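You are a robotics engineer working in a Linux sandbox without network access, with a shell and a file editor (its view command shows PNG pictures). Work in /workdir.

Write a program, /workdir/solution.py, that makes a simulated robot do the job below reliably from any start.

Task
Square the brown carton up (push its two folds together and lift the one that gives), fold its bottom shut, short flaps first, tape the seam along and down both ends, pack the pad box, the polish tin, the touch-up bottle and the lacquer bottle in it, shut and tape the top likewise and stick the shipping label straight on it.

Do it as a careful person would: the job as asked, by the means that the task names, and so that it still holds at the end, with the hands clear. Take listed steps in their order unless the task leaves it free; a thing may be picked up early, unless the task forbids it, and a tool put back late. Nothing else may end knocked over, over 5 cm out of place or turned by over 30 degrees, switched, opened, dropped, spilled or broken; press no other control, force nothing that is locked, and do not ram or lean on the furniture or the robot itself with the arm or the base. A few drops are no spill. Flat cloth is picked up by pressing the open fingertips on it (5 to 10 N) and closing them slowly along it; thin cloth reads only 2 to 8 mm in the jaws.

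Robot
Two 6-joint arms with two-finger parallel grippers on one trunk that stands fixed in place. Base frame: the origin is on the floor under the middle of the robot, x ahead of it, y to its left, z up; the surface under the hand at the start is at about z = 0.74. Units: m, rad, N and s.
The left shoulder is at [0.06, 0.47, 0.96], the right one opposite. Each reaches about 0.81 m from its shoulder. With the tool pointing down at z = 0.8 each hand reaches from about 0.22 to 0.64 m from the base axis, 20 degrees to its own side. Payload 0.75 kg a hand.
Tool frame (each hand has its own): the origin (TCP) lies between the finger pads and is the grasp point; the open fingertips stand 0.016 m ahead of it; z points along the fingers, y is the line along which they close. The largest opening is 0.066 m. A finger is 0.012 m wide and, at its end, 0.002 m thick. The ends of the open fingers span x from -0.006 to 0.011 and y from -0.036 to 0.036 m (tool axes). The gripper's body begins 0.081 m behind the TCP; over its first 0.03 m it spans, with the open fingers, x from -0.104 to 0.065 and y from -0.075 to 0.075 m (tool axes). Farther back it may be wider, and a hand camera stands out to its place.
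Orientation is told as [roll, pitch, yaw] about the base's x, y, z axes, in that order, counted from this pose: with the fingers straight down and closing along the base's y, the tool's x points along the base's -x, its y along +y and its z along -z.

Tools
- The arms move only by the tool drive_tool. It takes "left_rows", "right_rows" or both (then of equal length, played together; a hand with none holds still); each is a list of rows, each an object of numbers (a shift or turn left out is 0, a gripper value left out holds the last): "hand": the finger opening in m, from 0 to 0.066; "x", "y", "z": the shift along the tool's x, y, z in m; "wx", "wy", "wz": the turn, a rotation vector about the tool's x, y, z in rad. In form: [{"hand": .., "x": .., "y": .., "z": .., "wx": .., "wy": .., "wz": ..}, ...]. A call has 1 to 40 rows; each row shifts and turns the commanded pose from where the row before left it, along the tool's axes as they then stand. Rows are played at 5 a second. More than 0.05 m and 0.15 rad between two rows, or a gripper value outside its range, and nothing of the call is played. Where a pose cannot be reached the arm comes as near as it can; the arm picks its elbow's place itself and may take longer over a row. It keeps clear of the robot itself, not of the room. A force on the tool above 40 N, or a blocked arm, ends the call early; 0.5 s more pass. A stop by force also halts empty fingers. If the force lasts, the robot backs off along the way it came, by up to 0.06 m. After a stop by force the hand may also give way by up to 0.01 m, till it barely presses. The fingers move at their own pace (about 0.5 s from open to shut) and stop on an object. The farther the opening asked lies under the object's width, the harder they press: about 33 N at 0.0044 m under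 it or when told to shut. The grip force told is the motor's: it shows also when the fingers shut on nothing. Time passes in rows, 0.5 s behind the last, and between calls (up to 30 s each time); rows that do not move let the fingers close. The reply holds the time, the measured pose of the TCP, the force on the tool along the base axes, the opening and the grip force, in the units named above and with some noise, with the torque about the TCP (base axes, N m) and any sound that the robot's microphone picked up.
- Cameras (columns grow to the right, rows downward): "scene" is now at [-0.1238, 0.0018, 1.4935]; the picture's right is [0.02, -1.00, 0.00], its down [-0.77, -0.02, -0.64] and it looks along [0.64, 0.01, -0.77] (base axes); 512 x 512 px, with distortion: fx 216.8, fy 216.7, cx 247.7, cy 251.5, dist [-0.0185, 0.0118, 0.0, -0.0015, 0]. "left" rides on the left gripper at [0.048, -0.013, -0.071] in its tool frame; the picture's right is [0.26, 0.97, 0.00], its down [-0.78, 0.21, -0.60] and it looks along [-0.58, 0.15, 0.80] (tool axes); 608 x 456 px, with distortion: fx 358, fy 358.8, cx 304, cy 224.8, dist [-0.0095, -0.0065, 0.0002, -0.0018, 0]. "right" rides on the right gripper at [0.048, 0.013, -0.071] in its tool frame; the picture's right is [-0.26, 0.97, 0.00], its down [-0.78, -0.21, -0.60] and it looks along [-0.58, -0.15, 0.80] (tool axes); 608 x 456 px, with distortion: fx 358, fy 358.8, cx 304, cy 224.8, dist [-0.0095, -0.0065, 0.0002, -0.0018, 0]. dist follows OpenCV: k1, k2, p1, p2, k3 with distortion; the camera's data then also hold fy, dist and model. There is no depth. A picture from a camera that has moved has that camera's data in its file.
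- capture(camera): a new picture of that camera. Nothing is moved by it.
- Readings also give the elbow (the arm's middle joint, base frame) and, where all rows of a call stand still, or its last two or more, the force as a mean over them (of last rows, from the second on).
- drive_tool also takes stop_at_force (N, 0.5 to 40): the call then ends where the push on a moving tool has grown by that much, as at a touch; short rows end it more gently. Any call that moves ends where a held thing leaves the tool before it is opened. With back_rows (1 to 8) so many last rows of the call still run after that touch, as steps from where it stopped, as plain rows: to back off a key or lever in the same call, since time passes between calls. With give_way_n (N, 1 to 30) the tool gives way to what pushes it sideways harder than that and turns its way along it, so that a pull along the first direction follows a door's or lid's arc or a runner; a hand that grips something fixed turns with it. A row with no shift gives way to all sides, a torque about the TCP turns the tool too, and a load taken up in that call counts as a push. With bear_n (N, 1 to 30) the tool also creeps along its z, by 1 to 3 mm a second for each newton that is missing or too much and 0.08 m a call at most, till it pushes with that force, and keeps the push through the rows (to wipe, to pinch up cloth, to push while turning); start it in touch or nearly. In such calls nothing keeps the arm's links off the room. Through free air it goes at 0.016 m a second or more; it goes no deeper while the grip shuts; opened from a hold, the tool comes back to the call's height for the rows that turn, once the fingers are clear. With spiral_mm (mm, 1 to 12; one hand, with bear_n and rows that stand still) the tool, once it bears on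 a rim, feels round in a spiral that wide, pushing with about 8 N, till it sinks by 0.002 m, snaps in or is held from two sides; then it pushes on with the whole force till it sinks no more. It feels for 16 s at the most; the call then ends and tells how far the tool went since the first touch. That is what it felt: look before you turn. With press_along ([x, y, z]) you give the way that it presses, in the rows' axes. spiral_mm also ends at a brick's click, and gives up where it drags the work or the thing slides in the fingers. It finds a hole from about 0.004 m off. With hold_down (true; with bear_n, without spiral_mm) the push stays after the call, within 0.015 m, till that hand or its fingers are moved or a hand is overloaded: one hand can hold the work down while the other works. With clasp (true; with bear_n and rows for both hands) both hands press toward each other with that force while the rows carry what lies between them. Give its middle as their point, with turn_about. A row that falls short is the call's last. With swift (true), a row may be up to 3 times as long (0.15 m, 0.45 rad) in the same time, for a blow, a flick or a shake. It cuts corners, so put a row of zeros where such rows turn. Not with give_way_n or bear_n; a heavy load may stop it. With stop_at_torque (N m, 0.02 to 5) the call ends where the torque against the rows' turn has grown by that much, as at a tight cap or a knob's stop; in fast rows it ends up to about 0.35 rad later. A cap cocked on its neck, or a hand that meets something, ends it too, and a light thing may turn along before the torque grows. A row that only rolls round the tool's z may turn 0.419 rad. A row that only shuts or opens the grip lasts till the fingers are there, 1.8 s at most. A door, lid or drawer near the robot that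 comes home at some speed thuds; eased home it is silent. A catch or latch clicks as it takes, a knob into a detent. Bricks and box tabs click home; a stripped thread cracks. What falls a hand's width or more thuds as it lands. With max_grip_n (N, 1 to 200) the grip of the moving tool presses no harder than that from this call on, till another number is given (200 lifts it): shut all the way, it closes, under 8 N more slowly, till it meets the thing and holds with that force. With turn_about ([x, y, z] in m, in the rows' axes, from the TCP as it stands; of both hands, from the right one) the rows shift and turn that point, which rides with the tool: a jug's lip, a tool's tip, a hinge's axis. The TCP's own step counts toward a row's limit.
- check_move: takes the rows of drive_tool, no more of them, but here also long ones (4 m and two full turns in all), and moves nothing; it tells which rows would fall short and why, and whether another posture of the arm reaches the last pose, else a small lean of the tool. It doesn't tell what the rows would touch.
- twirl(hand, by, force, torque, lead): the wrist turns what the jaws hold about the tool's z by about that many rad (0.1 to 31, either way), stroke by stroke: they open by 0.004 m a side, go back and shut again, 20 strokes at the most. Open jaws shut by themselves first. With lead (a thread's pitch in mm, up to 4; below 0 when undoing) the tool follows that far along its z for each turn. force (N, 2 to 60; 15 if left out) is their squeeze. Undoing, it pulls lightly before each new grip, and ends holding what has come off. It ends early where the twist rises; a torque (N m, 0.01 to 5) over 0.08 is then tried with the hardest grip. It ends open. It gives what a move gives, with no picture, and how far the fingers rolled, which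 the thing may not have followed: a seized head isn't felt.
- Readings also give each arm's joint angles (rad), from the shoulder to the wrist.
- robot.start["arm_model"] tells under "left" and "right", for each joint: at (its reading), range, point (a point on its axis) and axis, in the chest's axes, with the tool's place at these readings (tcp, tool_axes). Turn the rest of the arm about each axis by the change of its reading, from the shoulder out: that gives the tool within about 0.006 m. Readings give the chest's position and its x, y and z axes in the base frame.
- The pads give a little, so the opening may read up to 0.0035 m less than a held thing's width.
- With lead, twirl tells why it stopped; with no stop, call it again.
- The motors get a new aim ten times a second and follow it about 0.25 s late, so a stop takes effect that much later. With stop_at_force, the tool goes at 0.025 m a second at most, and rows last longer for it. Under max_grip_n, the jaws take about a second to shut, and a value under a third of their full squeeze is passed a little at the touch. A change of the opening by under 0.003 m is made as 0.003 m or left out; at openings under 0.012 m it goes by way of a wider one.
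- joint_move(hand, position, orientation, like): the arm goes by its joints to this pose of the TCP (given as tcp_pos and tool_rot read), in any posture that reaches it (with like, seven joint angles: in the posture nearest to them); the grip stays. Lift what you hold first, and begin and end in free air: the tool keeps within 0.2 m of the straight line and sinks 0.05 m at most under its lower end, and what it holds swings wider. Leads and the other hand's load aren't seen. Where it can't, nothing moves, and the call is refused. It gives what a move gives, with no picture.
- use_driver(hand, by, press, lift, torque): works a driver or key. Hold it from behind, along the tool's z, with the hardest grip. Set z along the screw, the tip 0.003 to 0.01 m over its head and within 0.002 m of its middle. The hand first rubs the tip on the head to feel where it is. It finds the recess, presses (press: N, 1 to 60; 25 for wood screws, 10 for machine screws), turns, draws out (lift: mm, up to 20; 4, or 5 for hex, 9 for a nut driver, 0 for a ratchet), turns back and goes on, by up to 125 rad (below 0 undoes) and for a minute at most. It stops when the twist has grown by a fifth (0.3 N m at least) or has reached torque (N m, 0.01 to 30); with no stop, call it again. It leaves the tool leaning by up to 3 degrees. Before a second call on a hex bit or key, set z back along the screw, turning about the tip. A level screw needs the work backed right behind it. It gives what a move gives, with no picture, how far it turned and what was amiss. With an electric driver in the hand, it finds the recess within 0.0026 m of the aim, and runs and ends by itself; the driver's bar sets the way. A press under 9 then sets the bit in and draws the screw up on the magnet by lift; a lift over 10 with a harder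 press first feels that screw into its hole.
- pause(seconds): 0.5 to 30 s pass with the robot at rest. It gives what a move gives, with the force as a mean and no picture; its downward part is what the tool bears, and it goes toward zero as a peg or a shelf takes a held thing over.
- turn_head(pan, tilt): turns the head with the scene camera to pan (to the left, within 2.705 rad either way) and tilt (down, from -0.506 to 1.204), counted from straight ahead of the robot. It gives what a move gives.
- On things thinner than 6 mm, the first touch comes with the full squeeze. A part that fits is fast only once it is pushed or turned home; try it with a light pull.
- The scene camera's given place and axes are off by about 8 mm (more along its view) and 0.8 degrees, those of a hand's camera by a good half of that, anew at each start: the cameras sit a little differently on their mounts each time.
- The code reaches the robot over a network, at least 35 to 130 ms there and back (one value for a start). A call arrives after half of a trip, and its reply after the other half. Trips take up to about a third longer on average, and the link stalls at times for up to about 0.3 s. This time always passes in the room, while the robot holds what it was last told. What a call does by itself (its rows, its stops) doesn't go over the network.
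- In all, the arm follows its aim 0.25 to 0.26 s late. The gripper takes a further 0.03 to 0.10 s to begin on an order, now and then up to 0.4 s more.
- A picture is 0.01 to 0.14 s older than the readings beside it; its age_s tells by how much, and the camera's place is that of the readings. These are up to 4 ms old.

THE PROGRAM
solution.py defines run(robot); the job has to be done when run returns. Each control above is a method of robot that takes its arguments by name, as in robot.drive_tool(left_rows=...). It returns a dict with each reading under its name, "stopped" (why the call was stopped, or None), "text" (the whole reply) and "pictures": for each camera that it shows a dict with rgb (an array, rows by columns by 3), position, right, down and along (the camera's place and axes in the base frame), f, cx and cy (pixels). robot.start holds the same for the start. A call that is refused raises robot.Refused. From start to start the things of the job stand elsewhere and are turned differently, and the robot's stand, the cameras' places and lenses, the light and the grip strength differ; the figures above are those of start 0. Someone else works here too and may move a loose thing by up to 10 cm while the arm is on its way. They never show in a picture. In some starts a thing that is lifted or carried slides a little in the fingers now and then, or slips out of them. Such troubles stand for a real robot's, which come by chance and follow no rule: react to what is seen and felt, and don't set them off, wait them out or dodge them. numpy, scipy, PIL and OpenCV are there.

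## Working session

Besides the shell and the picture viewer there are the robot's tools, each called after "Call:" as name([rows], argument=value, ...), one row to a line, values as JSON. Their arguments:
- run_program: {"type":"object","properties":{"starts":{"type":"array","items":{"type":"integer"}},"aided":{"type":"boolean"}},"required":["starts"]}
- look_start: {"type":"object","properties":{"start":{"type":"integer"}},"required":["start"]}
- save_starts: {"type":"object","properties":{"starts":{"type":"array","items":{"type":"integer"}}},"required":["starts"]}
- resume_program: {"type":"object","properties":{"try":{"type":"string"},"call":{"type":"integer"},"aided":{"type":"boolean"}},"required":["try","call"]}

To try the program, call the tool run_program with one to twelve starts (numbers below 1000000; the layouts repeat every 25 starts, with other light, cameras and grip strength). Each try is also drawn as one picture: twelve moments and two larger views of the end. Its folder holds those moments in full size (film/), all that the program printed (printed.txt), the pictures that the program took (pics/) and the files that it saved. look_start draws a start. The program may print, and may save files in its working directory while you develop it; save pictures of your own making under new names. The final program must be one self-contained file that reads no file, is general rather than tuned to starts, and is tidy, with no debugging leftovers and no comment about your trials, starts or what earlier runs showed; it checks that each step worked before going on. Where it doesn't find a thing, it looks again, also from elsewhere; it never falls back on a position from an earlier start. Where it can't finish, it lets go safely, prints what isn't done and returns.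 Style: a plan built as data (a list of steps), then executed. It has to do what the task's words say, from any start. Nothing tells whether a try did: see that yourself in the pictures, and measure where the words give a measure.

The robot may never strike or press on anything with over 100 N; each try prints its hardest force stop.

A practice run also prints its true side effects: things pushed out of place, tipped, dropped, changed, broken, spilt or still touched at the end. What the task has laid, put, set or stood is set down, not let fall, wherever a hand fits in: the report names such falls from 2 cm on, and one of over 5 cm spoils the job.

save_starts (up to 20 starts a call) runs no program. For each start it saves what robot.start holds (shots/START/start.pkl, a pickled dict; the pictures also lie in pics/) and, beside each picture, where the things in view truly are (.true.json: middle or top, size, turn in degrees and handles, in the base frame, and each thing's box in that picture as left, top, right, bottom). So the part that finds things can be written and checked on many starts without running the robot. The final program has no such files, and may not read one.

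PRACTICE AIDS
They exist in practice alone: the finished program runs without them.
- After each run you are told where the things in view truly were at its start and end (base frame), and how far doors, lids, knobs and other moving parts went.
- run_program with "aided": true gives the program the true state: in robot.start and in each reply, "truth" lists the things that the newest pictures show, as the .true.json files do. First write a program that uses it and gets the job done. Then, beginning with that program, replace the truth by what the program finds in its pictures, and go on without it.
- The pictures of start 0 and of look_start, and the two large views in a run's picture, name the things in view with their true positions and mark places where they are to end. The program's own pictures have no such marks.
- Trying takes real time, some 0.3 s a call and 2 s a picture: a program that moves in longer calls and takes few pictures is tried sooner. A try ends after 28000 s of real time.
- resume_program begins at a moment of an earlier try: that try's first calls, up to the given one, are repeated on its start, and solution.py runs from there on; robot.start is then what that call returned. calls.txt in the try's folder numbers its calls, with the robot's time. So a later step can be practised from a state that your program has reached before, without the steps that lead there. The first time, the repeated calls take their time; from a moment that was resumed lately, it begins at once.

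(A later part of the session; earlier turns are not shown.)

```bash
cd /workdir && cat src/c_see.py
```

```text
# ---------------------------------------------------------------- pictures

def ramp(values, low, high):
    return np.clip((values - low) / (high - low), 0, 1)


def camera_frame(picture):
    u, _, v = np.linalg.svd(np.c_[picture['right'], picture['down'], picture['along']])
    return Frame(vec(*picture['position']), u @ v)


def nudged(frame, change):
    """A frame turned by the first three numbers and shifted by the last three, in its own axes."""
    return frame * Frame(change[3:], turn(change[:3]))


HUES = {'card': (33, 7, 0.33), 'amber': (30, 10, 0.55), 'red': (359, 12, 0.55), 'yellow': (46, 6, 0.62),
        'teal': (196, 10, 0.42)}                    # hue, its tolerance, saturation


class View:
    """One picture, with the camera's true place and the parts of it that the robot hides."""

    def __init__(self, eyes, camera, picture):
        body = eyes.body
        self.camera = camera
        self.focus, self.centre = vec(picture['f'], picture['fy']), vec(picture['cx'], picture['cy'])
        self.distortion = vec(*picture['dist'])
        self.given = camera_frame(picture)
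        self.joints = {side: arm.read_joints(body.reply) for side, arm in body.arms.items()}
        self.openings = {side: body.opening(side) for side in SIDES}
        if camera in SIDES:
            self.mount = eyes.mounts[camera]
            self.joints[camera] = joints_near(camera, self.given * self.mount.inverse, self.joints[camera])
        self.misreadings = {side: misreading(side, q) for side, q in self.joints.items()}
        self.read_colours(picture['rgb'])
        self.align(eyes.errors)

    def joints_with(self, side, errors):
        return self.joints[side] + self.misreadings[side] @ errors[6:]

    def frame_with(self, errors):
        """The camera's place, given its mount's six errors and, on a hand, the arm's nine."""
        if self.camera not in SIDES:
            return nudged(self.given, errors)
        return nudged(posture(self.camera, self.joints_with(self.camera, errors)).tool * self.mount, errors[:6])

    def align(self, errors):
        self.frame = self.frame_with(errors[self.camera])
        self.maps = {}
        columns, rows = np.meshgrid(*(np.arange(1.5, count, 4) for count in self.size))
        pixels = np.c_[columns.ravel(), rows.ravel()]
        deck = FIXTURES[1]
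        hidden = (np.abs(deck.frame.local(self.on_level(pixels, DECK))) <= deck.half + 0.002)[:, :2].all(1)
        rays = self.rays(pixels)
        for side in SIDES:
            on_hand = hand_balls(self.openings[side])
            balls = arm_balls(side, self.joints_with(side, errors[side]), on_hand)
            if side == self.camera:
                balls = np.delete(balls, slice(8, len(on_hand)), axis=0)
            middles = self.frame.local(balls[:, :3])
            touch = np.sqrt(np.maximum((middles ** 2).sum(1) - (1.1 * balls[:, 3]) ** 2, 1e-6))
            hidden |= (rays @ middles.T > touch).any(1)
        self.hidden = cv2.resize(hidden.reshape(rows.shape).astype(np.uint8), self.size) > 0

    def project(self, points, frame=None):
        local = (frame or self.frame).local(points)
        flat = np.clip(local[..., :2] / np.maximum(local[..., 2:], 1e-3), -30, 30)
        x, y = flat[..., 0], flat[..., 1]
        k1, k2, p1, p2, _ = self.distortion
        r = np.minimum(x * x + y * y, 2.5)
        gain = 1 + k1 * r + k2 * r * r
        return np.stack([x * gain + 2 * p1 * x * y + p2 * (r + 2 * x * x),
                         y * gain + 2 * p2 * x * y + p1 * (r + 2 * y * y)], -1) * self.focus + self.centre

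    def rays(self, pixels):
        """Unit vectors in the camera's axes."""
        lens = np.c_[np.r_[np.diag(self.focus), [(0, 0)]], np.r_[self.centre, 1]]
        flat = cv2.undistortPoints(np.reshape(pixels, (-1, 1, 2)).astype(float), lens, self.distortion)[:, 0]
        rays = np.c_[flat, np.ones(len(flat))]
        return rays / np.linalg.norm(rays, axis=1, keepdims=True)

    def on_level(self, pixels, z):
        rays = self.rays(pixels) @ self.frame.R.T
        return self.frame.p + rays * (z - self.frame.p[2]) / np.minimum(rays[:, 2:], -1e-3)

    def scale(self, point):
        """Pixels to a metre at a point."""
        return self.focus[0] / max(self.frame.local(point)[2], 0.1)

    def read_colours(self, rgb):
        """Takes out the colour cast, going by the many grey things in view."""
        rgb = cv2.GaussianBlur(rgb.astype(np.float32), (0, 0), 0.6)
        some = rgb[::4, ::4].reshape(-1, 3)
        grey = some[(some.min(1) > 0.76 * some.max(1)) & (some.min(1) > 25) & (some.max(1) < 245)]
        rgb /= np.median(grey / grey.mean(1, keepdims=True), axis=0).astype(np.float32)
        self.hue, saturation, self.value = cv2.split(cv2.cvtColor(rgb, cv2.COLOR_RGB2HSV))
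        self.saturation = saturation * self.value / (self.value + 10)
        self.size = self.hue.shape[::-1]

    def likeness(self, colour):
        """For each pixel, how like that colour it is; not a number where the robot is in the way."""
        if colour not in self.maps:
            if colour in HUES:
                hue, tolerance, saturation = HUES[colour]
                like = ramp(self.saturation, 0.15 * saturation, saturation)
                like *= ramp(-np.abs(wrap(self.hue - hue)), -2 * tolerance, -tolerance)
            elif colour == 'dark':
                like = -np.log(self.value * (1 + 2 * ramp(self.saturation, 0.15, 0.65)) + 15)
            else:
                like = 1.5 * np.log(self.value * (1 - self.saturation) + 60)
                if colour == 'paper':
                    like = cv2.morphologyEx(like, cv2.MORPH_CLOSE, np.ones((5, 5) if self.camera in SIDES else (3, 3)))
            self.maps[colour] = np.where(self.hidden, np.nan, like).astype(np.float32)
        return self.maps[colour]

    def sample(self, colours, pixels):
        """Each row of `pixels` read in the likeness of its own colour."""
        values = np.empty(pixels.shape[:2], np.float32)
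        for colour in set(colours):
            rows = colours == colour
            values[rows] = cv2.remap(self.likeness(colour), pixels[rows].astype(np.float32), None, cv2.INTER_LINEAR,
                                     borderValue=math.nan)
        return values


# A shape is a list of convex parts, of which the later ones cover the earlier.
Part = namedtuple('Part', 'colour corners')
Fit = namedtuple('Fit', 'values support seen doubt')


def cuboid(colour, xs, ys, zs):
    return Part(colour, np.array(list(itertools.product(xs, ys, zs)), float))


def drum(colour, rings, x=0.0, y=0.0):
    """An upright round part, by the heights and radii of its rings."""
    return Part(colour, np.array([(x + r * cos(a), y + r * sin(a), z) for z, r in rings for a in range(0, 360, 15)]))


def placed(frame, shape):
    return [Part(part.colour, frame.place(part.corners)) for part in shape]


def corners_of(shape):
    return np.concatenate([part.corners for part in shape])


class Outline:
    """Points on the edges that a shape shows to a camera, each of them between two of its corners."""

    def __init__(self, view, shape, frame, spacing):
        corners = corners_of(shape)
        pixels, depths = view.project(corners, frame), frame.local(corners)[:, 2]
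        hulls, samples, start = [], [np.zeros((0, 6))], 0
        for number, part in enumerate(shape):
            own = np.arange(start, start := start + len(part.corners))
            first = own[cv2.convexHull(pixels[own].astype(np.float32), returnPoints=False)[:, 0]]
            second = np.roll(first, -1)
            runs = pixels[second] - pixels[first]
            lengths = np.linalg.norm(runs, axis=1) + 1e-6
            if depths[own].min() > 0.015:
                normals, ends = runs[:, ::-1] * (1, -1) / lengths[:, None], np.cumsum(lengths)
                marks = np.arange(spacing / 2, ends[-1], spacing)
                edge = np.searchsorted(ends, marks)
                samples.append(np.c_[first[edge], second[edge], 1 - (ends[edge] - marks) / lengths[edge],
                                     normals[edge], np.full(len(edge), number)])
                hulls.append((number, normals, (normals * pixels[first]).sum(1)))
        samples = np.concatenate(samples)
        self.ends, self.shares = samples[:, :2].astype(int), samples[:, 2:3]
        self.normals, owners = samples[:, 3:5], samples[:, 5].astype(int)
        self.colours = np.array([part.colour for part in shape])[owners]
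        outside = view.project(self.points(corners), frame) + self.normals
        shown = (np.abs(outside - view.centre) < view.size).all(1)
        for number, normals, reaches in hulls:
            covers = (owners < number) | ((owners > number) & (self.colours == shape[number].colour))
            shown &= ~(covers & (outside @ normals.T < reaches).all(1))
        self.keep(shown)

    def keep(self, chosen):
        self.ends, self.shares = self.ends[chosen], self.shares[chosen]
        self.normals, self.colours = self.normals[chosen], self.colours[chosen]

    def points(self, corners):
        return corners[self.ends[:, 0]] * (1 - self.shares) + corners[self.ends[:, 1]] * self.shares

    def match(self, view, pixels, radius):
        """Seeks the picture's edge across each point, keeps the points that have one and returns how many were in sight."""
        steps = np.arange(-math.ceil(radius) - 3, math.ceil(radius) + 3.1, 0.5)
        profiles = view.sample(self.colours, pixels[:, None] + steps[:, None] * self.normals[:, None])
        taps = np.arange(-2.5, 2.6, 0.5)
        taps *= np.exp(-taps ** 2 / 2)
        falls = np.lib.stride_tricks.sliding_window_view(profiles, len(taps), axis=1) @ (-2 * taps / np.abs(taps).sum())
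        steps, middle = steps[5:-5], falls[:, 1:-1]
        in_sight = np.isfinite(falls[:, len(steps) // 2])
        peaks = (middle >= falls[:, :-2]) & (middle > falls[:, 2:]) & (middle > 0.12)
        merits = np.where(peaks, np.minimum(middle, 0.6) * (1 - 0.5 * np.abs(steps[1:-1]) / (radius + 1)), 0)
        best, rows = merits.argmax(1) + 1, np.arange(len(falls))
        before, at, after = (falls[rows, best + i] for i in (-1, 0, 1))
        found = in_sight & (merits.max(1, initial=0) > 0)
        offsets = steps[best] + 0.25 * (after - before) / np.maximum(2 * at - before - after, 1e-6)
        self.targets = ((pixels * self.normals).sum(1) + offsets)[found]
        self.keep(found)
        return in_sight.sum()

    def errors(self, view, corners, frame):
        return (view.project(self.points(corners), frame) * self.normals).sum(1) - self.targets


def fit(views, model, guess, spread, radii, start=None):
    """The numbers for which `model`, giving a shape and the cameras' places, agrees best with the views.

    They are taken to lie about `spread` from `guess`; edges are sought within each of the `radii` in turn.
    """
    guess, spread = vec(*guess), vec(*spread)
    values = guess if start is None else start
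    for radius in radii:
        shape, frames = model(values)
        corners, matches, seen = corners_of(shape), [], 0
        for number, (view, frame) in enumerate(zip(views, frames)):
            outline = Outline(view, shape, frame, 5 if view.camera in SIDES else 2.5)
            reach = max(radius * view.scale(corners.mean(0)), 2)
            seen += outline.match(view, view.project(outline.points(corners), frame), reach)
            matches.append((number, outline, max(reach / 5, 0.7)))

        def misfit(trial):
            trial_shape, trial_frames = model(trial)
            trial_corners = corners_of(trial_shape)
            errors = np.concatenate([outline.errors(views[number], trial_corners, trial_frames[number]) / tolerance
                                     for number, outline, tolerance in matches])
            return np.r_[np.sign(errors) * np.sqrt(np.log1p(errors ** 2)), 2 * (trial - guess) / spread]

        result = least_squares(misfit, values, x_scale=spread, max_nfev=6, ftol=1e-3)
        values = result.x
    agreeing = (np.abs(result.fun[:-len(guess)]) < 1.3).sum()
    return Fit(values, agreeing / max(seen, 1), seen, 2 * np.sqrt(np.diag(np.linalg.inv(result.jac.T @ result.jac))))


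def seek(views, shape, around, radius, step, turns=(0,)):
    """The place near `around`, turned by one of `turns`, where a shape's outline stands out best; with its score."""
    marks = np.arange(-(radius // step), radius // step + 1) * step
    shifts = np.array([(x, y, 0) for x in marks for y in marks])
    size = np.ptp(corners_of(shape), axis=0).max()
    best = -math.inf, around
    for angle in turns:
        frame = around.moved(ZERO, angle)
        parts, total, seen, wanted = placed(frame, shape), np.zeros(len(shifts)), 0, 1
        for view in views:
            scale = view.scale(frame.p)
            outline = Outline(view, parts, view.frame, max(size * scale / 20, 1.5))
            pixels = view.project(outline.points(corners_of(parts))[:, None] + shifts)
            across = outline.normals[:, None] * max(0.8 * step * scale, 1.2)
            contrast = view.sample(outline.colours, pixels - across) - view.sample(outline.colours, pixels + across)
            total += np.nansum(np.tanh(contrast / 0.25), axis=0)
            seen, wanted = seen + np.isfinite(contrast).sum(0), max(wanted, len(contrast))
        scores = total / (0.5 * wanted + 0.75 * seen)
        if scores.max() > best[0]:
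            best = scores.max(), frame.moved(shifts[scores.argmax()])
    return best


def blobs(view, colour, size, z):
    """Where, on a level, the view shows patches of this colour and size; the plainest first."""
    like = view.likeness(colour)
    like = np.where(np.isnan(like), np.nanmedian(like), like)
    width = 0.3 * size * view.scale(view.on_level(view.centre, z)[0])
    patches = cv2.GaussianBlur(like, (0, 0), width) - cv2.GaussianBlur(like, (0, 0), 2.5 * width)
    rows, columns = np.nonzero((patches == cv2.dilate(patches, np.ones((5, 5)))) & (patches > 0.02))
    order = np.argsort(-patches[rows, columns])
    return view.on_level(np.c_[columns, rows][order], z) if len(order) else np.zeros((0, 3))


class Eyes:
    """The three cameras, and where to hold the hands so that theirs see a thing."""

    def __init__(self, body):
        self.body = body
        self.errors = {'scene': np.zeros(6), 'left': np.zeros(15), 'right': np.zeros(15)}
        self.mounts = {side: arm.read_tool(body.reply).inverse * camera_frame(body.reply['pictures'][side])
                       for side, arm in body.arms.items()}

    def snap(self, camera):
        if not self.body.at_rest:
            self.body.wait(0.6)
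        return View(self, camera, self.body.robot.capture(camera=camera)['pictures'][camera])

    def calibrate(self, views, shape, frame):
        """Finds the errors of the joints and the cameras' mounts from views of a known shape near `frame`."""
        def errors_in(values):
            return {'scene': values[3:9], 'left': values[9:24], 'right': values[24:]}

        def model(values):
            errors = errors_in(values)
            return (placed(frame * level(*values[:2], 0, values[2]), shape),
                    [view.frame_with(errors[view.camera]) for view in views])

        values = np.r_[ZERO, self.errors['scene'], self.errors['left'], self.errors['right']]
        on_hand = [0.008] * 3 + [0.005] * 3 + [0.03, 0.01, 0.02, 0.08, 0.08, 0.08] + [0.008, 0.008, 0.004]
        spread = [0.015, 0.015, 3] + [0.012] * 3 + [0.008] * 3 + on_hand * 2
        for radii in ((0.09, 0.06, 0.045, 0.03), (0.045, 0.03, 0.015, 0.007), (0.015, 0.007, 0.003, 0.002)):
            result = fit(views, model, values * 0, spread, radii, start=values)
            values = result.values
            for view in views:
                view.align(errors_in(values))
        self.errors = errors_in(values)
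        for side, arm in self.body.arms.items():
            read, arm.errors = arm.as_read(arm.q), self.errors[side][6:]
            arm.q = arm.as_true(read)
        return frame * level(*values[:2], 0, values[2]), result.support

    def stance(self, side, target, direction, distance):
        """Joint angles from which the camera sees `target` past the fingertips, with a chance roll; or None."""
        body, mount = self.body, self.mounts[side]
        sight = Frame(mount.p, axes_from(mount.R[:, 2] + 0.4 * UP, mount.R[:, 0]))
        tool = Frame(target - unit(direction) * distance, axes_from(direction, body.random.normal(size=3))) * sight.inverse
        q, least = best_start(side, [tool])
        usable = least > 0.12 and q[2] > 0.8 and abs(q[3]) < 1.7 and abs(q[4]) > 0.2 and body.room(side, q, WIDE).min() > 0.035
        return q if usable else None

    def go(self, stances):
        self.body.travel({side: [Way(*posture(side, q).tool, None if self.body.arms[side].load.balls.size else WIDE)]
                          for side, q in stances.items()})

    def near_stance(self, side, target, direction, distance):
        """A stance that looks about that way, and is not far to go to."""
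        arm, found = self.body.arms[side], []
        for spread in np.linspace(0.01, 0.5, 1200):
            q = self.stance(side, target, unit(direction) + self.body.random.normal(0, spread, 3),
                            distance * (1 + self.body.random.uniform(0, 1.5 * spread)))
            if q is not None:
                found.append((np.abs(q - arm.q).max() + abs(q[5]) + 8 * spread, q))
            if len(found) == 12:
                break
        require(found, f'the {side} camera cannot be brought to bear')
        return min(found, key=lambda option: option[0])[1]

    def peer(self, side, target, direction, distance):
        self.go({side: self.near_stance(side, target, direction, distance)})
        return self.snap(side)

    def circle(self, side, target, count):
        """Pictures of one place from postures that differ as much as they can."""
        random = self.body.random
        options = [q for _ in range(2500) if (q := self.stance(
            side, target, heading(random.uniform(0, 360)) * random.uniform(0, 1) - UP, random.uniform(0.26, 0.38)))
            is not None and q[4] > 0 and abs(q[5]) < 2.4]
        require(len(options) > count, f'the {side} camera cannot be brought to bear')
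        options, chosen = np.array(options), [self.body.arms[side].q]
        for _ in range(count):
            apart = np.linalg.norm((options[:, None] - chosen) * (2, 2, 2, 1, 1.5, 0.6), axis=2).min(1)
            chosen.append(options[apart.argmax()])
        views, q, chosen = [], chosen[0], chosen[1:]
        while chosen:
            q = chosen.pop(int(np.abs(np.array(chosen) - q).max(1).argmin()))
            self.go({side: q})
            views.append(self.snap(side))
        return views
```

```bash
cd /workdir && cat src/c_things.py
```

```text
# ---------------------------------------------------------------- what the things look like

LENGTH, WIDTH, HEIGHT, FLAP, CARD = 0.2, 0.14, 0.101, 0.07, 0.003
LABEL_LENGTH, LABEL_WIDTH, LABEL_HEIGHT = 0.09, 0.076, 0.815


def carton_shape(opened, upper=(0, 0, 0, 0), lower=0):
    """The carton about the middle of its upper rim, with x along its long walls.

    Its corners stand at the angle `opened`. The upper flaps, from the one at +x round to the one at -y, are folded in
    by the angles `upper`, and all lower flaps by `lower`.
    """
    long_wall, end_wall = vec(LENGTH, 0, 0), heading(opened) * WIDTH
    corners = [(x * long_wall + y * end_wall) / 2 for x, y in ((1, -1), (1, 1), (-1, 1), (-1, -1), (1, -1))]
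    shape = []
    for first, second, angle, drop in zip(corners, corners[1:], upper, (CARD, 0, CARD, 0)):
        along, width = unit(second - first), norm(second - first)
        wall = Frame(first, np.c_[along, np.cross(UP, along), UP])
        shape += placed(wall, [cuboid('card', (-0.001, width + 0.001), (-CARD, 0), (drop - HEIGHT, -drop))])
        for z, tilt, reach in ((-drop, -angle, 0.0715), (drop - HEIGHT, lower, -0.0715)):
            hinge = wall * Frame(UP * z, turn_about((1, 0, 0), tilt))
            shape += placed(hinge, [cuboid('card', (0.0025, width - 0.0025), (-CARD, 0), (0, reach))])
    return shape


def lying_shape(opened):
    """The carton on its side, about the middle of the wall that it lies on; y points to the left fold."""
    middle = vec(0, -WIDTH / 2 * cos(opened), CARD + WIDTH / 2 * sin(opened))
    return placed(Frame(middle - vec(HEIGHT / 2, 0, 0), np.array([[0, 0, -1], [-1, 0, 0], [0, 1, 0]])), carton_shape(opened))


def bottle_shape(colour):
    return [drum('dark', ((0.0105, 0.0148), (0.0315, 0.0148))),
            drum(colour, ((0.0315, 0.0148), (0.05, 0.0148), (0.057, 0.0112))),
            drum('dark', ((0.057, 0.0108), (0.073, 0.0108)))]


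def gun_shape():
    """About the roller, with x away from the handle, y toward the roll and z up as the gun lies."""
    handle = [(x, 0.0316 + y, z) for x in (-0.2945, -0.165) for wide, high in ((0.011, 0.0118), (0.0073, 0.0155))
              for y in (-wide, wide) for z in (-high, high)]
    return [Part('red', np.array(handle)), drum('amber', ((-0.024, 0.0546), (0.024, 0.0546)), *ROLL[:2]),
            drum('red', ((0.0235, 0.0378),), *ROLL[:2])]


def label_shape():
    """About its middle, with x along its length, from the end that stands over the feeder's edge."""
    return [cuboid('paper', (-LABEL_LENGTH / 2, LABEL_LENGTH / 2), (-LABEL_WIDTH / 2, LABEL_WIDTH / 2), (0,))]


# A thing shows as a patch of `colour` and `size` at `spot`. Its frame lies at the height `z`, turned by one of `turns`,
# and it takes up `spans`. A good's frame lies in the middle of its underside.
Thing = namedtuple('Thing', 'name shape colour spot size z turns spans')


def upright(name, shape, colour, length, width, height):
    return Thing(name, shape, colour, UP * 0.6 * height, (length + width) / 2, TABLE, range(0, 180, 10 if length > width else 180),
                 [((-length / 2, length / 2), (-width / 2, width / 2), (0, height))])


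def is_round(thing):
    return len(thing.turns) == 1


ROLL = vec(-0.1047, 0.0597, 0.024)
SLITS = [cuboid('dark', (way * 0.056, way * 0.114), (-0.0427, -0.0373), (0.0113,)) for way in (-1, 1)]
PEEL_BAR = [cuboid('paper', (-0.021, -0.014), (-0.05, 0.05), (0,))]
FLAT = Thing('carton', lying_shape(2) + SLITS, 'card', vec(0, -0.07, 0.01), 0.25, TABLE, range(-60, 61, 5), None)
GUN = Thing('tape gun', gun_shape(), 'red', ROLL, 0.07, TABLE + 0.029, range(-60, 61, 5),
            [((-0.185, 0.013), (-0.013, 0.114), (-0.029, 0.029)), ((-0.296, -0.16), (0.02, 0.043), (-0.029, 0.016))])
LABEL = Thing('label', label_shape() + PEEL_BAR, 'paper', ZERO, 0.08, LABEL_HEIGHT, range(-70, 71, 7),
              [((-0.02, 0.101), (-0.06, 0.06), (TABLE - LABEL_HEIGHT, 0)), ((-0.045, 0), (-0.038, 0.038), (-0.003, 0))])
PAD_BOX = upright('pad box', [cuboid('yellow', (-0.035, 0.035), (-0.021, 0.021), (0, 0.028))], 'yellow', 0.07, 0.042, 0.028)
TIN = upright('polish tin', [drum('teal', ((0, 0.0258), (0.0255, 0.0258)))], 'teal', 0.052, 0.052, 0.026)
TOUCH_UP = upright('touch-up bottle', bottle_shape('red'), 'red', 0.03, 0.03, 0.074)
LACQUER = upright('lacquer bottle', bottle_shape('white'), 'white', 0.03, 0.03, 0.074)
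GOODS = (PAD_BOX, TIN, TOUCH_UP, LACQUER)
BOTTLES = (TOUCH_UP, LACQUER)
TOPPLED = Frame(vec(-0.037, 0, 0.0148), turn_about((0, 1, 0), 90))      # a bottle's frame as it lies on its side
FLAT_HEIGHT = 0.012


# ---------------------------------------------------------------- finding things

class Job:
    """The robot, and what it knows of the things on the table."""

    def __init__(self, robot):
        self.body = Body(robot)
        self.eyes = Eyes(self.body)
        self.attempt = 0                # how often the step in hand has been tried before
        self.places = {}                # name: the frame in which a loose thing was last seen or set down
        self.sure = set()               # the names of those that are taken to be there still
        self.held = {}                  # side: the thing in that hand, and the tool in the thing's frame
        self.gun_home = None            # where the tape gun is to go back to
        self.pinch = None               # the pitch and skew with which the label is held
        self.table_errors = dict.fromkeys(SIDES, 0.0)       # how much too high each hand finds the table beside it
        self.carton = None              # the carton's frame
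        self.shape = None               # its shape as last seen
        self.stands = False
        self.opened = 2                 # the angle of its corners
        self.flaps = vec(0, 0, 0, 0)    # how far its upper flaps are folded in
        self.lower = 0                  # and its lower ones

    def note(self, thing, frame):
        self.places[thing.name] = frame
        self.sure.add(thing.name)
        self.body.things[thing.name] = [block(frame, *span) for span in thing.spans]

    def note_backdrop(self, x):
        """Nothing is known of what stands beyond the things of the job, so the arms keep out of there."""
        self.body.things['backdrop'] = [block(Frame(vec(x, 0, TABLE), turn_about((0, 1, 0), 22)), (0, 0.3), (-1, 1), (0, 0.3))]

    def is_on_carton(self, point):
        """Whether a good at this place stands on the carton while that is still flat."""
        ball = vec(*point[:2], TABLE, 0.001)
        return self.opened == 2 and gaps_to_blocks(ball[None], self.body.things['carton']).min() < 0

    def footing(self, thing, point):
        """A level frame at this place, at the height that the thing has there."""
        return level(*point[:2], thing.z + FLAT_HEIGHT * (thing in GOODS and self.is_on_carton(point)), 0)


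def hunt(job, thing, views, toppled=False):
    """The places where the views may show a thing, the likeliest first.

    Round things are tried all over the table, the others round the patches of their colour.
    """
    def is_free(point, margin):
        return (0.18 < point[0] < 0.8 and abs(point[1]) < 0.8
                and not (taken and gaps_to_blocks(np.r_[point, margin][None], taken).min() < 0))

    passable = {thing.name, 'backdrop', 'unknown'} | ({'carton'} if job.opened == 2 and thing.name in job.places else set())
    taken = [b for name, blocks in job.body.things.items() if name not in passable for b in blocks]
    rest = TOPPLED if toppled else Frame(-thing.spot * (1, 1, 0), np.eye(3))
    height = rest.at(*thing.spot)[2]
    if is_round(thing) and not toppled:
        seeds, radius = itertools.product(np.arange(0.21, 0.8, 0.06), np.arange(-0.75, 0.76, 0.06)), 0.032
    else:
        patches = [[p for p in blobs(view, colour, thing.size, thing.z + height) if is_free(p, 0)]
                   for view in views for colour in [thing.colour] + ['dark'] * toppled]
        seeds, radius = [p for some in patches for p in some[:4]], 0.012 + 0.3 * thing.size + 0.015 * toppled
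    options = [seek(views, placed(rest, thing.shape), job.footing(thing, seed), radius, 0.002 + 0.03 * thing.size,
                    range(0, 360, 12) if toppled else thing.turns) for seed in seeds]
    found = []
    for score, frame in sorted(options, key=lambda option: -option[0]):
        if score > 0.2 and is_free(frame.at(0, 0, height), 0.012) and all(norm(frame.p - f.p) > 0.03 for f in found):
            found.append(frame)
    return [frame * rest for frame in found]


def measure(thing, views, guess, radius, turns=(0,)):
    """A thing's place within `radius` of a guess, if the views bear it out; else None."""
    centring = Frame(-thing.spot, np.eye(3))
    shape = placed(centring, thing.shape)
    _, near = seek(views, shape, guess * centring.inverse, radius, max(radius / 9, 0.002), turns)
    result = fit(views, lambda v: (placed(near.moved(v[:3], v[3]), shape), [view.frame for view in views]),
                 np.zeros(4), (0.006, 0.006, 0.002, 0.01 if is_round(thing) and guess.is_upright else 8), (0.006, 0.003, 0.002))
    x, y, _, angle = result.values
    return near.moved((x, y, 0), angle) * centring if result.support > 0.42 and result.seen > 25 else None


def inspect(job, thing, guess):
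    """Looks at a supposed place from near by and from two sides; returns the thing's place, or None."""
    spot = guess.at(*thing.spot)
    side = 'left' if spot[1] > 0 else 'right'
    outward = unit((spot - SHOULDER[side]) * (1, 1, 0))
    if abs(job.body.arms[OTHER[side]].way.p[1] - spot[1]) < 0.3:
        job.body.rest(OTHER[side])
    views = [job.eyes.peer(side, spot, yawed(angle) @ outward * 0.7 - UP, 0.2 + thing.size) for angle in (-35, 35)]
    if thing in GOODS and guess.is_upright:
        return measure(thing, views, job.footing(thing, guess.p), 0.025, thing.turns)
    return measure(thing, views, guess, 0.025, range(-21, 22, 3))


def overviews(job):
    """Ever new pictures of the table, from the head and from both hands."""
    eyes = job.eyes
    for x, y in ((0.53, 0.14), (0.42, 0.45), (0.4, 0.1)):
        job.body.rest(*SIDES)
        views = [eyes.snap('scene')]
        eyes.go({side: eyes.near_stance(side, vec(x, -y * INWARD[side], TABLE), vec(x - 0.05, 0.3 * INWARD[side], -1), 0.45)
                 for side in SIDES})
        yield views + [eyes.snap(side) for side in SIDES]


def guesses(job, thing):
    if thing.name in job.places:
        yield job.places[thing.name]
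    for views in overviews(job):
        yield from hunt(job, thing, views)[:2]
        if thing in BOTTLES:
            yield from hunt(job, thing, views, toppled=True)[:2]


def locate(job, thing):
    """Makes sure of where a thing is: first where it was last, then wherever something like it shows; else None."""
    job.sure.discard(thing.name)
    for guess in guesses(job, thing):
        if frame := inspect(job, thing, guess):
            job.note(thing, frame)
            return frame
    return None


def find(job, thing):
    frame = locate(job, thing)
    require(frame, f'the {thing.name} is not to be seen')
    return frame


def confirm(job, thing, side):
    """A last look from the hand that is about to take a thing, or has just left it."""
    job.sure.discard(thing.name)
    frame = measure(thing, [job.eyes.snap(side)], job.places[thing.name], 0.008)
    require(frame, f'the {thing.name} is not where it was')
    job.note(thing, frame)
    return frame


def forget_held(job, side):
    """Takes a hand to be empty; what it held may lie anywhere under it."""
    thing, hold = job.held.pop(side)
    job.body.arms[side].load = EMPTY
    if thing in GOODS:
        job.places[thing.name] = job.footing(thing, (job.body.tool(side) * hold.inverse).p)
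    if thing is not LABEL:
        job.note(thing, job.places[thing.name])
    job.sure.discard(thing.name)


def watch(job, target):
    """Pictures of the carton from the head and from both hands."""
    eyes = job.eyes
    eyes.go({side: eyes.near_stance(side, target, vec(0.35, 0.7 * INWARD[side], -1), 0.36) for side in SIDES})
    return [eyes.snap(camera) for camera in ('scene', *SIDES)]


def look_at_carton(job, shape_for, guesses, spread):
    """Measures the carton's place and the numbers that `shape_for` takes, which it returns.

    It goes by the first of the guesses at them, and tries the others and a wider search only where that fails.
    """
    def attempt(values, radius, turns):
        _, near = seek(views, shape_for(*values), frame, radius, max(radius / 12, 0.004), turns)
        result = fit(views, lambda v: (placed(near * level(*v[:2], 0, v[2]), shape_for(*v[3:])), [view.frame for view in views]),
                     (0, 0, 0, *values), (0.01, 0.01, 6, *spread), (0.025, 0.015, 0.008, 0.004, 0.003))
        return result.support, near * level(*result.values[:2], 0, result.values[2]), result.values[3:]

    frame, guess = job.carton, guesses[0]
    for _ in range(3):
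        views = watch(job, frame.place(corners_of(shape_for(*guess)).mean(0)))
        fits = [attempt(guess, 0.02, range(-12, 13, 4))]
        if fits[0][0] < 0.77:
            fits += [attempt(other, 0.13, range(-48, 49, 6)) for other in guesses]
        support, found, guess = max(fits, key=lambda option: option[0])
        moved, frame = norm(found.p - frame.p), found
        if support > 0.55 and moved < 0.04:
            job.carton, job.shape = frame, shape_for(*guess)
            return guess
    raise Failure('the carton is not as it should be')


def confirm_carton(job, *sides):
    """Makes sure, by the head's camera and those of these hands, that the carton has stayed where it was."""
    views = [job.eyes.snap(camera) for camera in ('scene', *sides) if camera not in job.held]
    result = fit(views, lambda v: (placed(job.carton * level(*v[:2], 0, v[2]), job.shape), [view.frame for view in views]),
                 ZERO, (0.01, 0.01, 5), (0.015, 0.008, 0.004))
    require(result.support > 0.35 and norm(result.values * (1, 1, 0.002)) < 0.012, 'the carton has been moved')


def approach_carton(job, pose, *runs, sides=SIDES):
    """Brings the hands to where these runs of keys begin."""
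    job.body.approach(sides, pose, *runs)
    confirm_carton(job, *sides)


# A place for the carton. It gives way to the right, by up to `give`, till the ball `elbow_room` in its frame is free.
Site = namedtuple('Site', 'frame elbow_room give')


def place_at(job, site):
    others = job.body.things.get(GUN.name, []) + job.body.things[LABEL.name]
    for shift in np.arange(0, site.give, 0.005):
        frame = Frame(site.frame.p - (0, shift, 0), site.frame.R)
        if gaps_to_blocks(np.r_[frame.at(*site.elbow_room[:3]), site.elbow_room[3]][None], others).min() > 0:
            break
    return frame


def find_flat(job):
    for pan, tilt in ((0, 0.9), (0.5, 0.9), (-0.5, 0.9), (0, 0.6)):
        job.body.order('turn_head', pan=pan, tilt=tilt)
        view = job.eyes.snap('scene')
        for guess in hunt(job, FLAT, [view])[:1]:
            return view, guess
    raise Failure('the carton is not to be seen')


def calibrate(job):
    """Finds the flat carton, and learns from it how far the arms' and the cameras' readings are off."""
    body, eyes = job.body, job.eyes
    body.things['unknown'] = [block(BASE, (0.1, 1), (-1, 1), (TABLE, TABLE + 0.08))]
    body.rest(*SIDES)
    view, guess = find_flat(job)
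    job.note_backdrop(guess.p[0] + 0.34)
    views = [view]
    for side in SIDES:
        views += eyes.circle(side, guess.at(*FLAT.spot), 12)
        body.rest(side)
    frame, support = eyes.calibrate(views, FLAT.shape, guess)
    require(support > 0.7, 'the pictures of the flat carton do not agree')
    job.carton, job.shape = frame, FLAT.shape
    note_lying(job)


def is_calibrated(job):
    return job.carton is not None


def survey(job):
    """Finds all other things: roughly from afar, so that the arms keep clear of them, and then from near by."""
    views = next(overviews(job))
    for thing in (GUN, LABEL, *GOODS):
        for guess in hunt(job, thing, views)[:1]:
            job.note(thing, guess)
    job.sure.clear()
    job.note_backdrop(0.8)
    for thing in (LABEL, GUN, *sorted(GOODS, key=lambda g: -job.places.get(g.name, BASE).p[1])):
        job.note_backdrop(max([job.places.get(LABEL.name, job.carton).p[0] + 0.12]
                              + [job.places[g.name].p[0] + 0.045 for g in GOODS if g.name in job.places]))
        find(job, thing)
    del job.body.things['unknown']


def has_surveyed(job):
    return 'unknown' not in job.body.things
```

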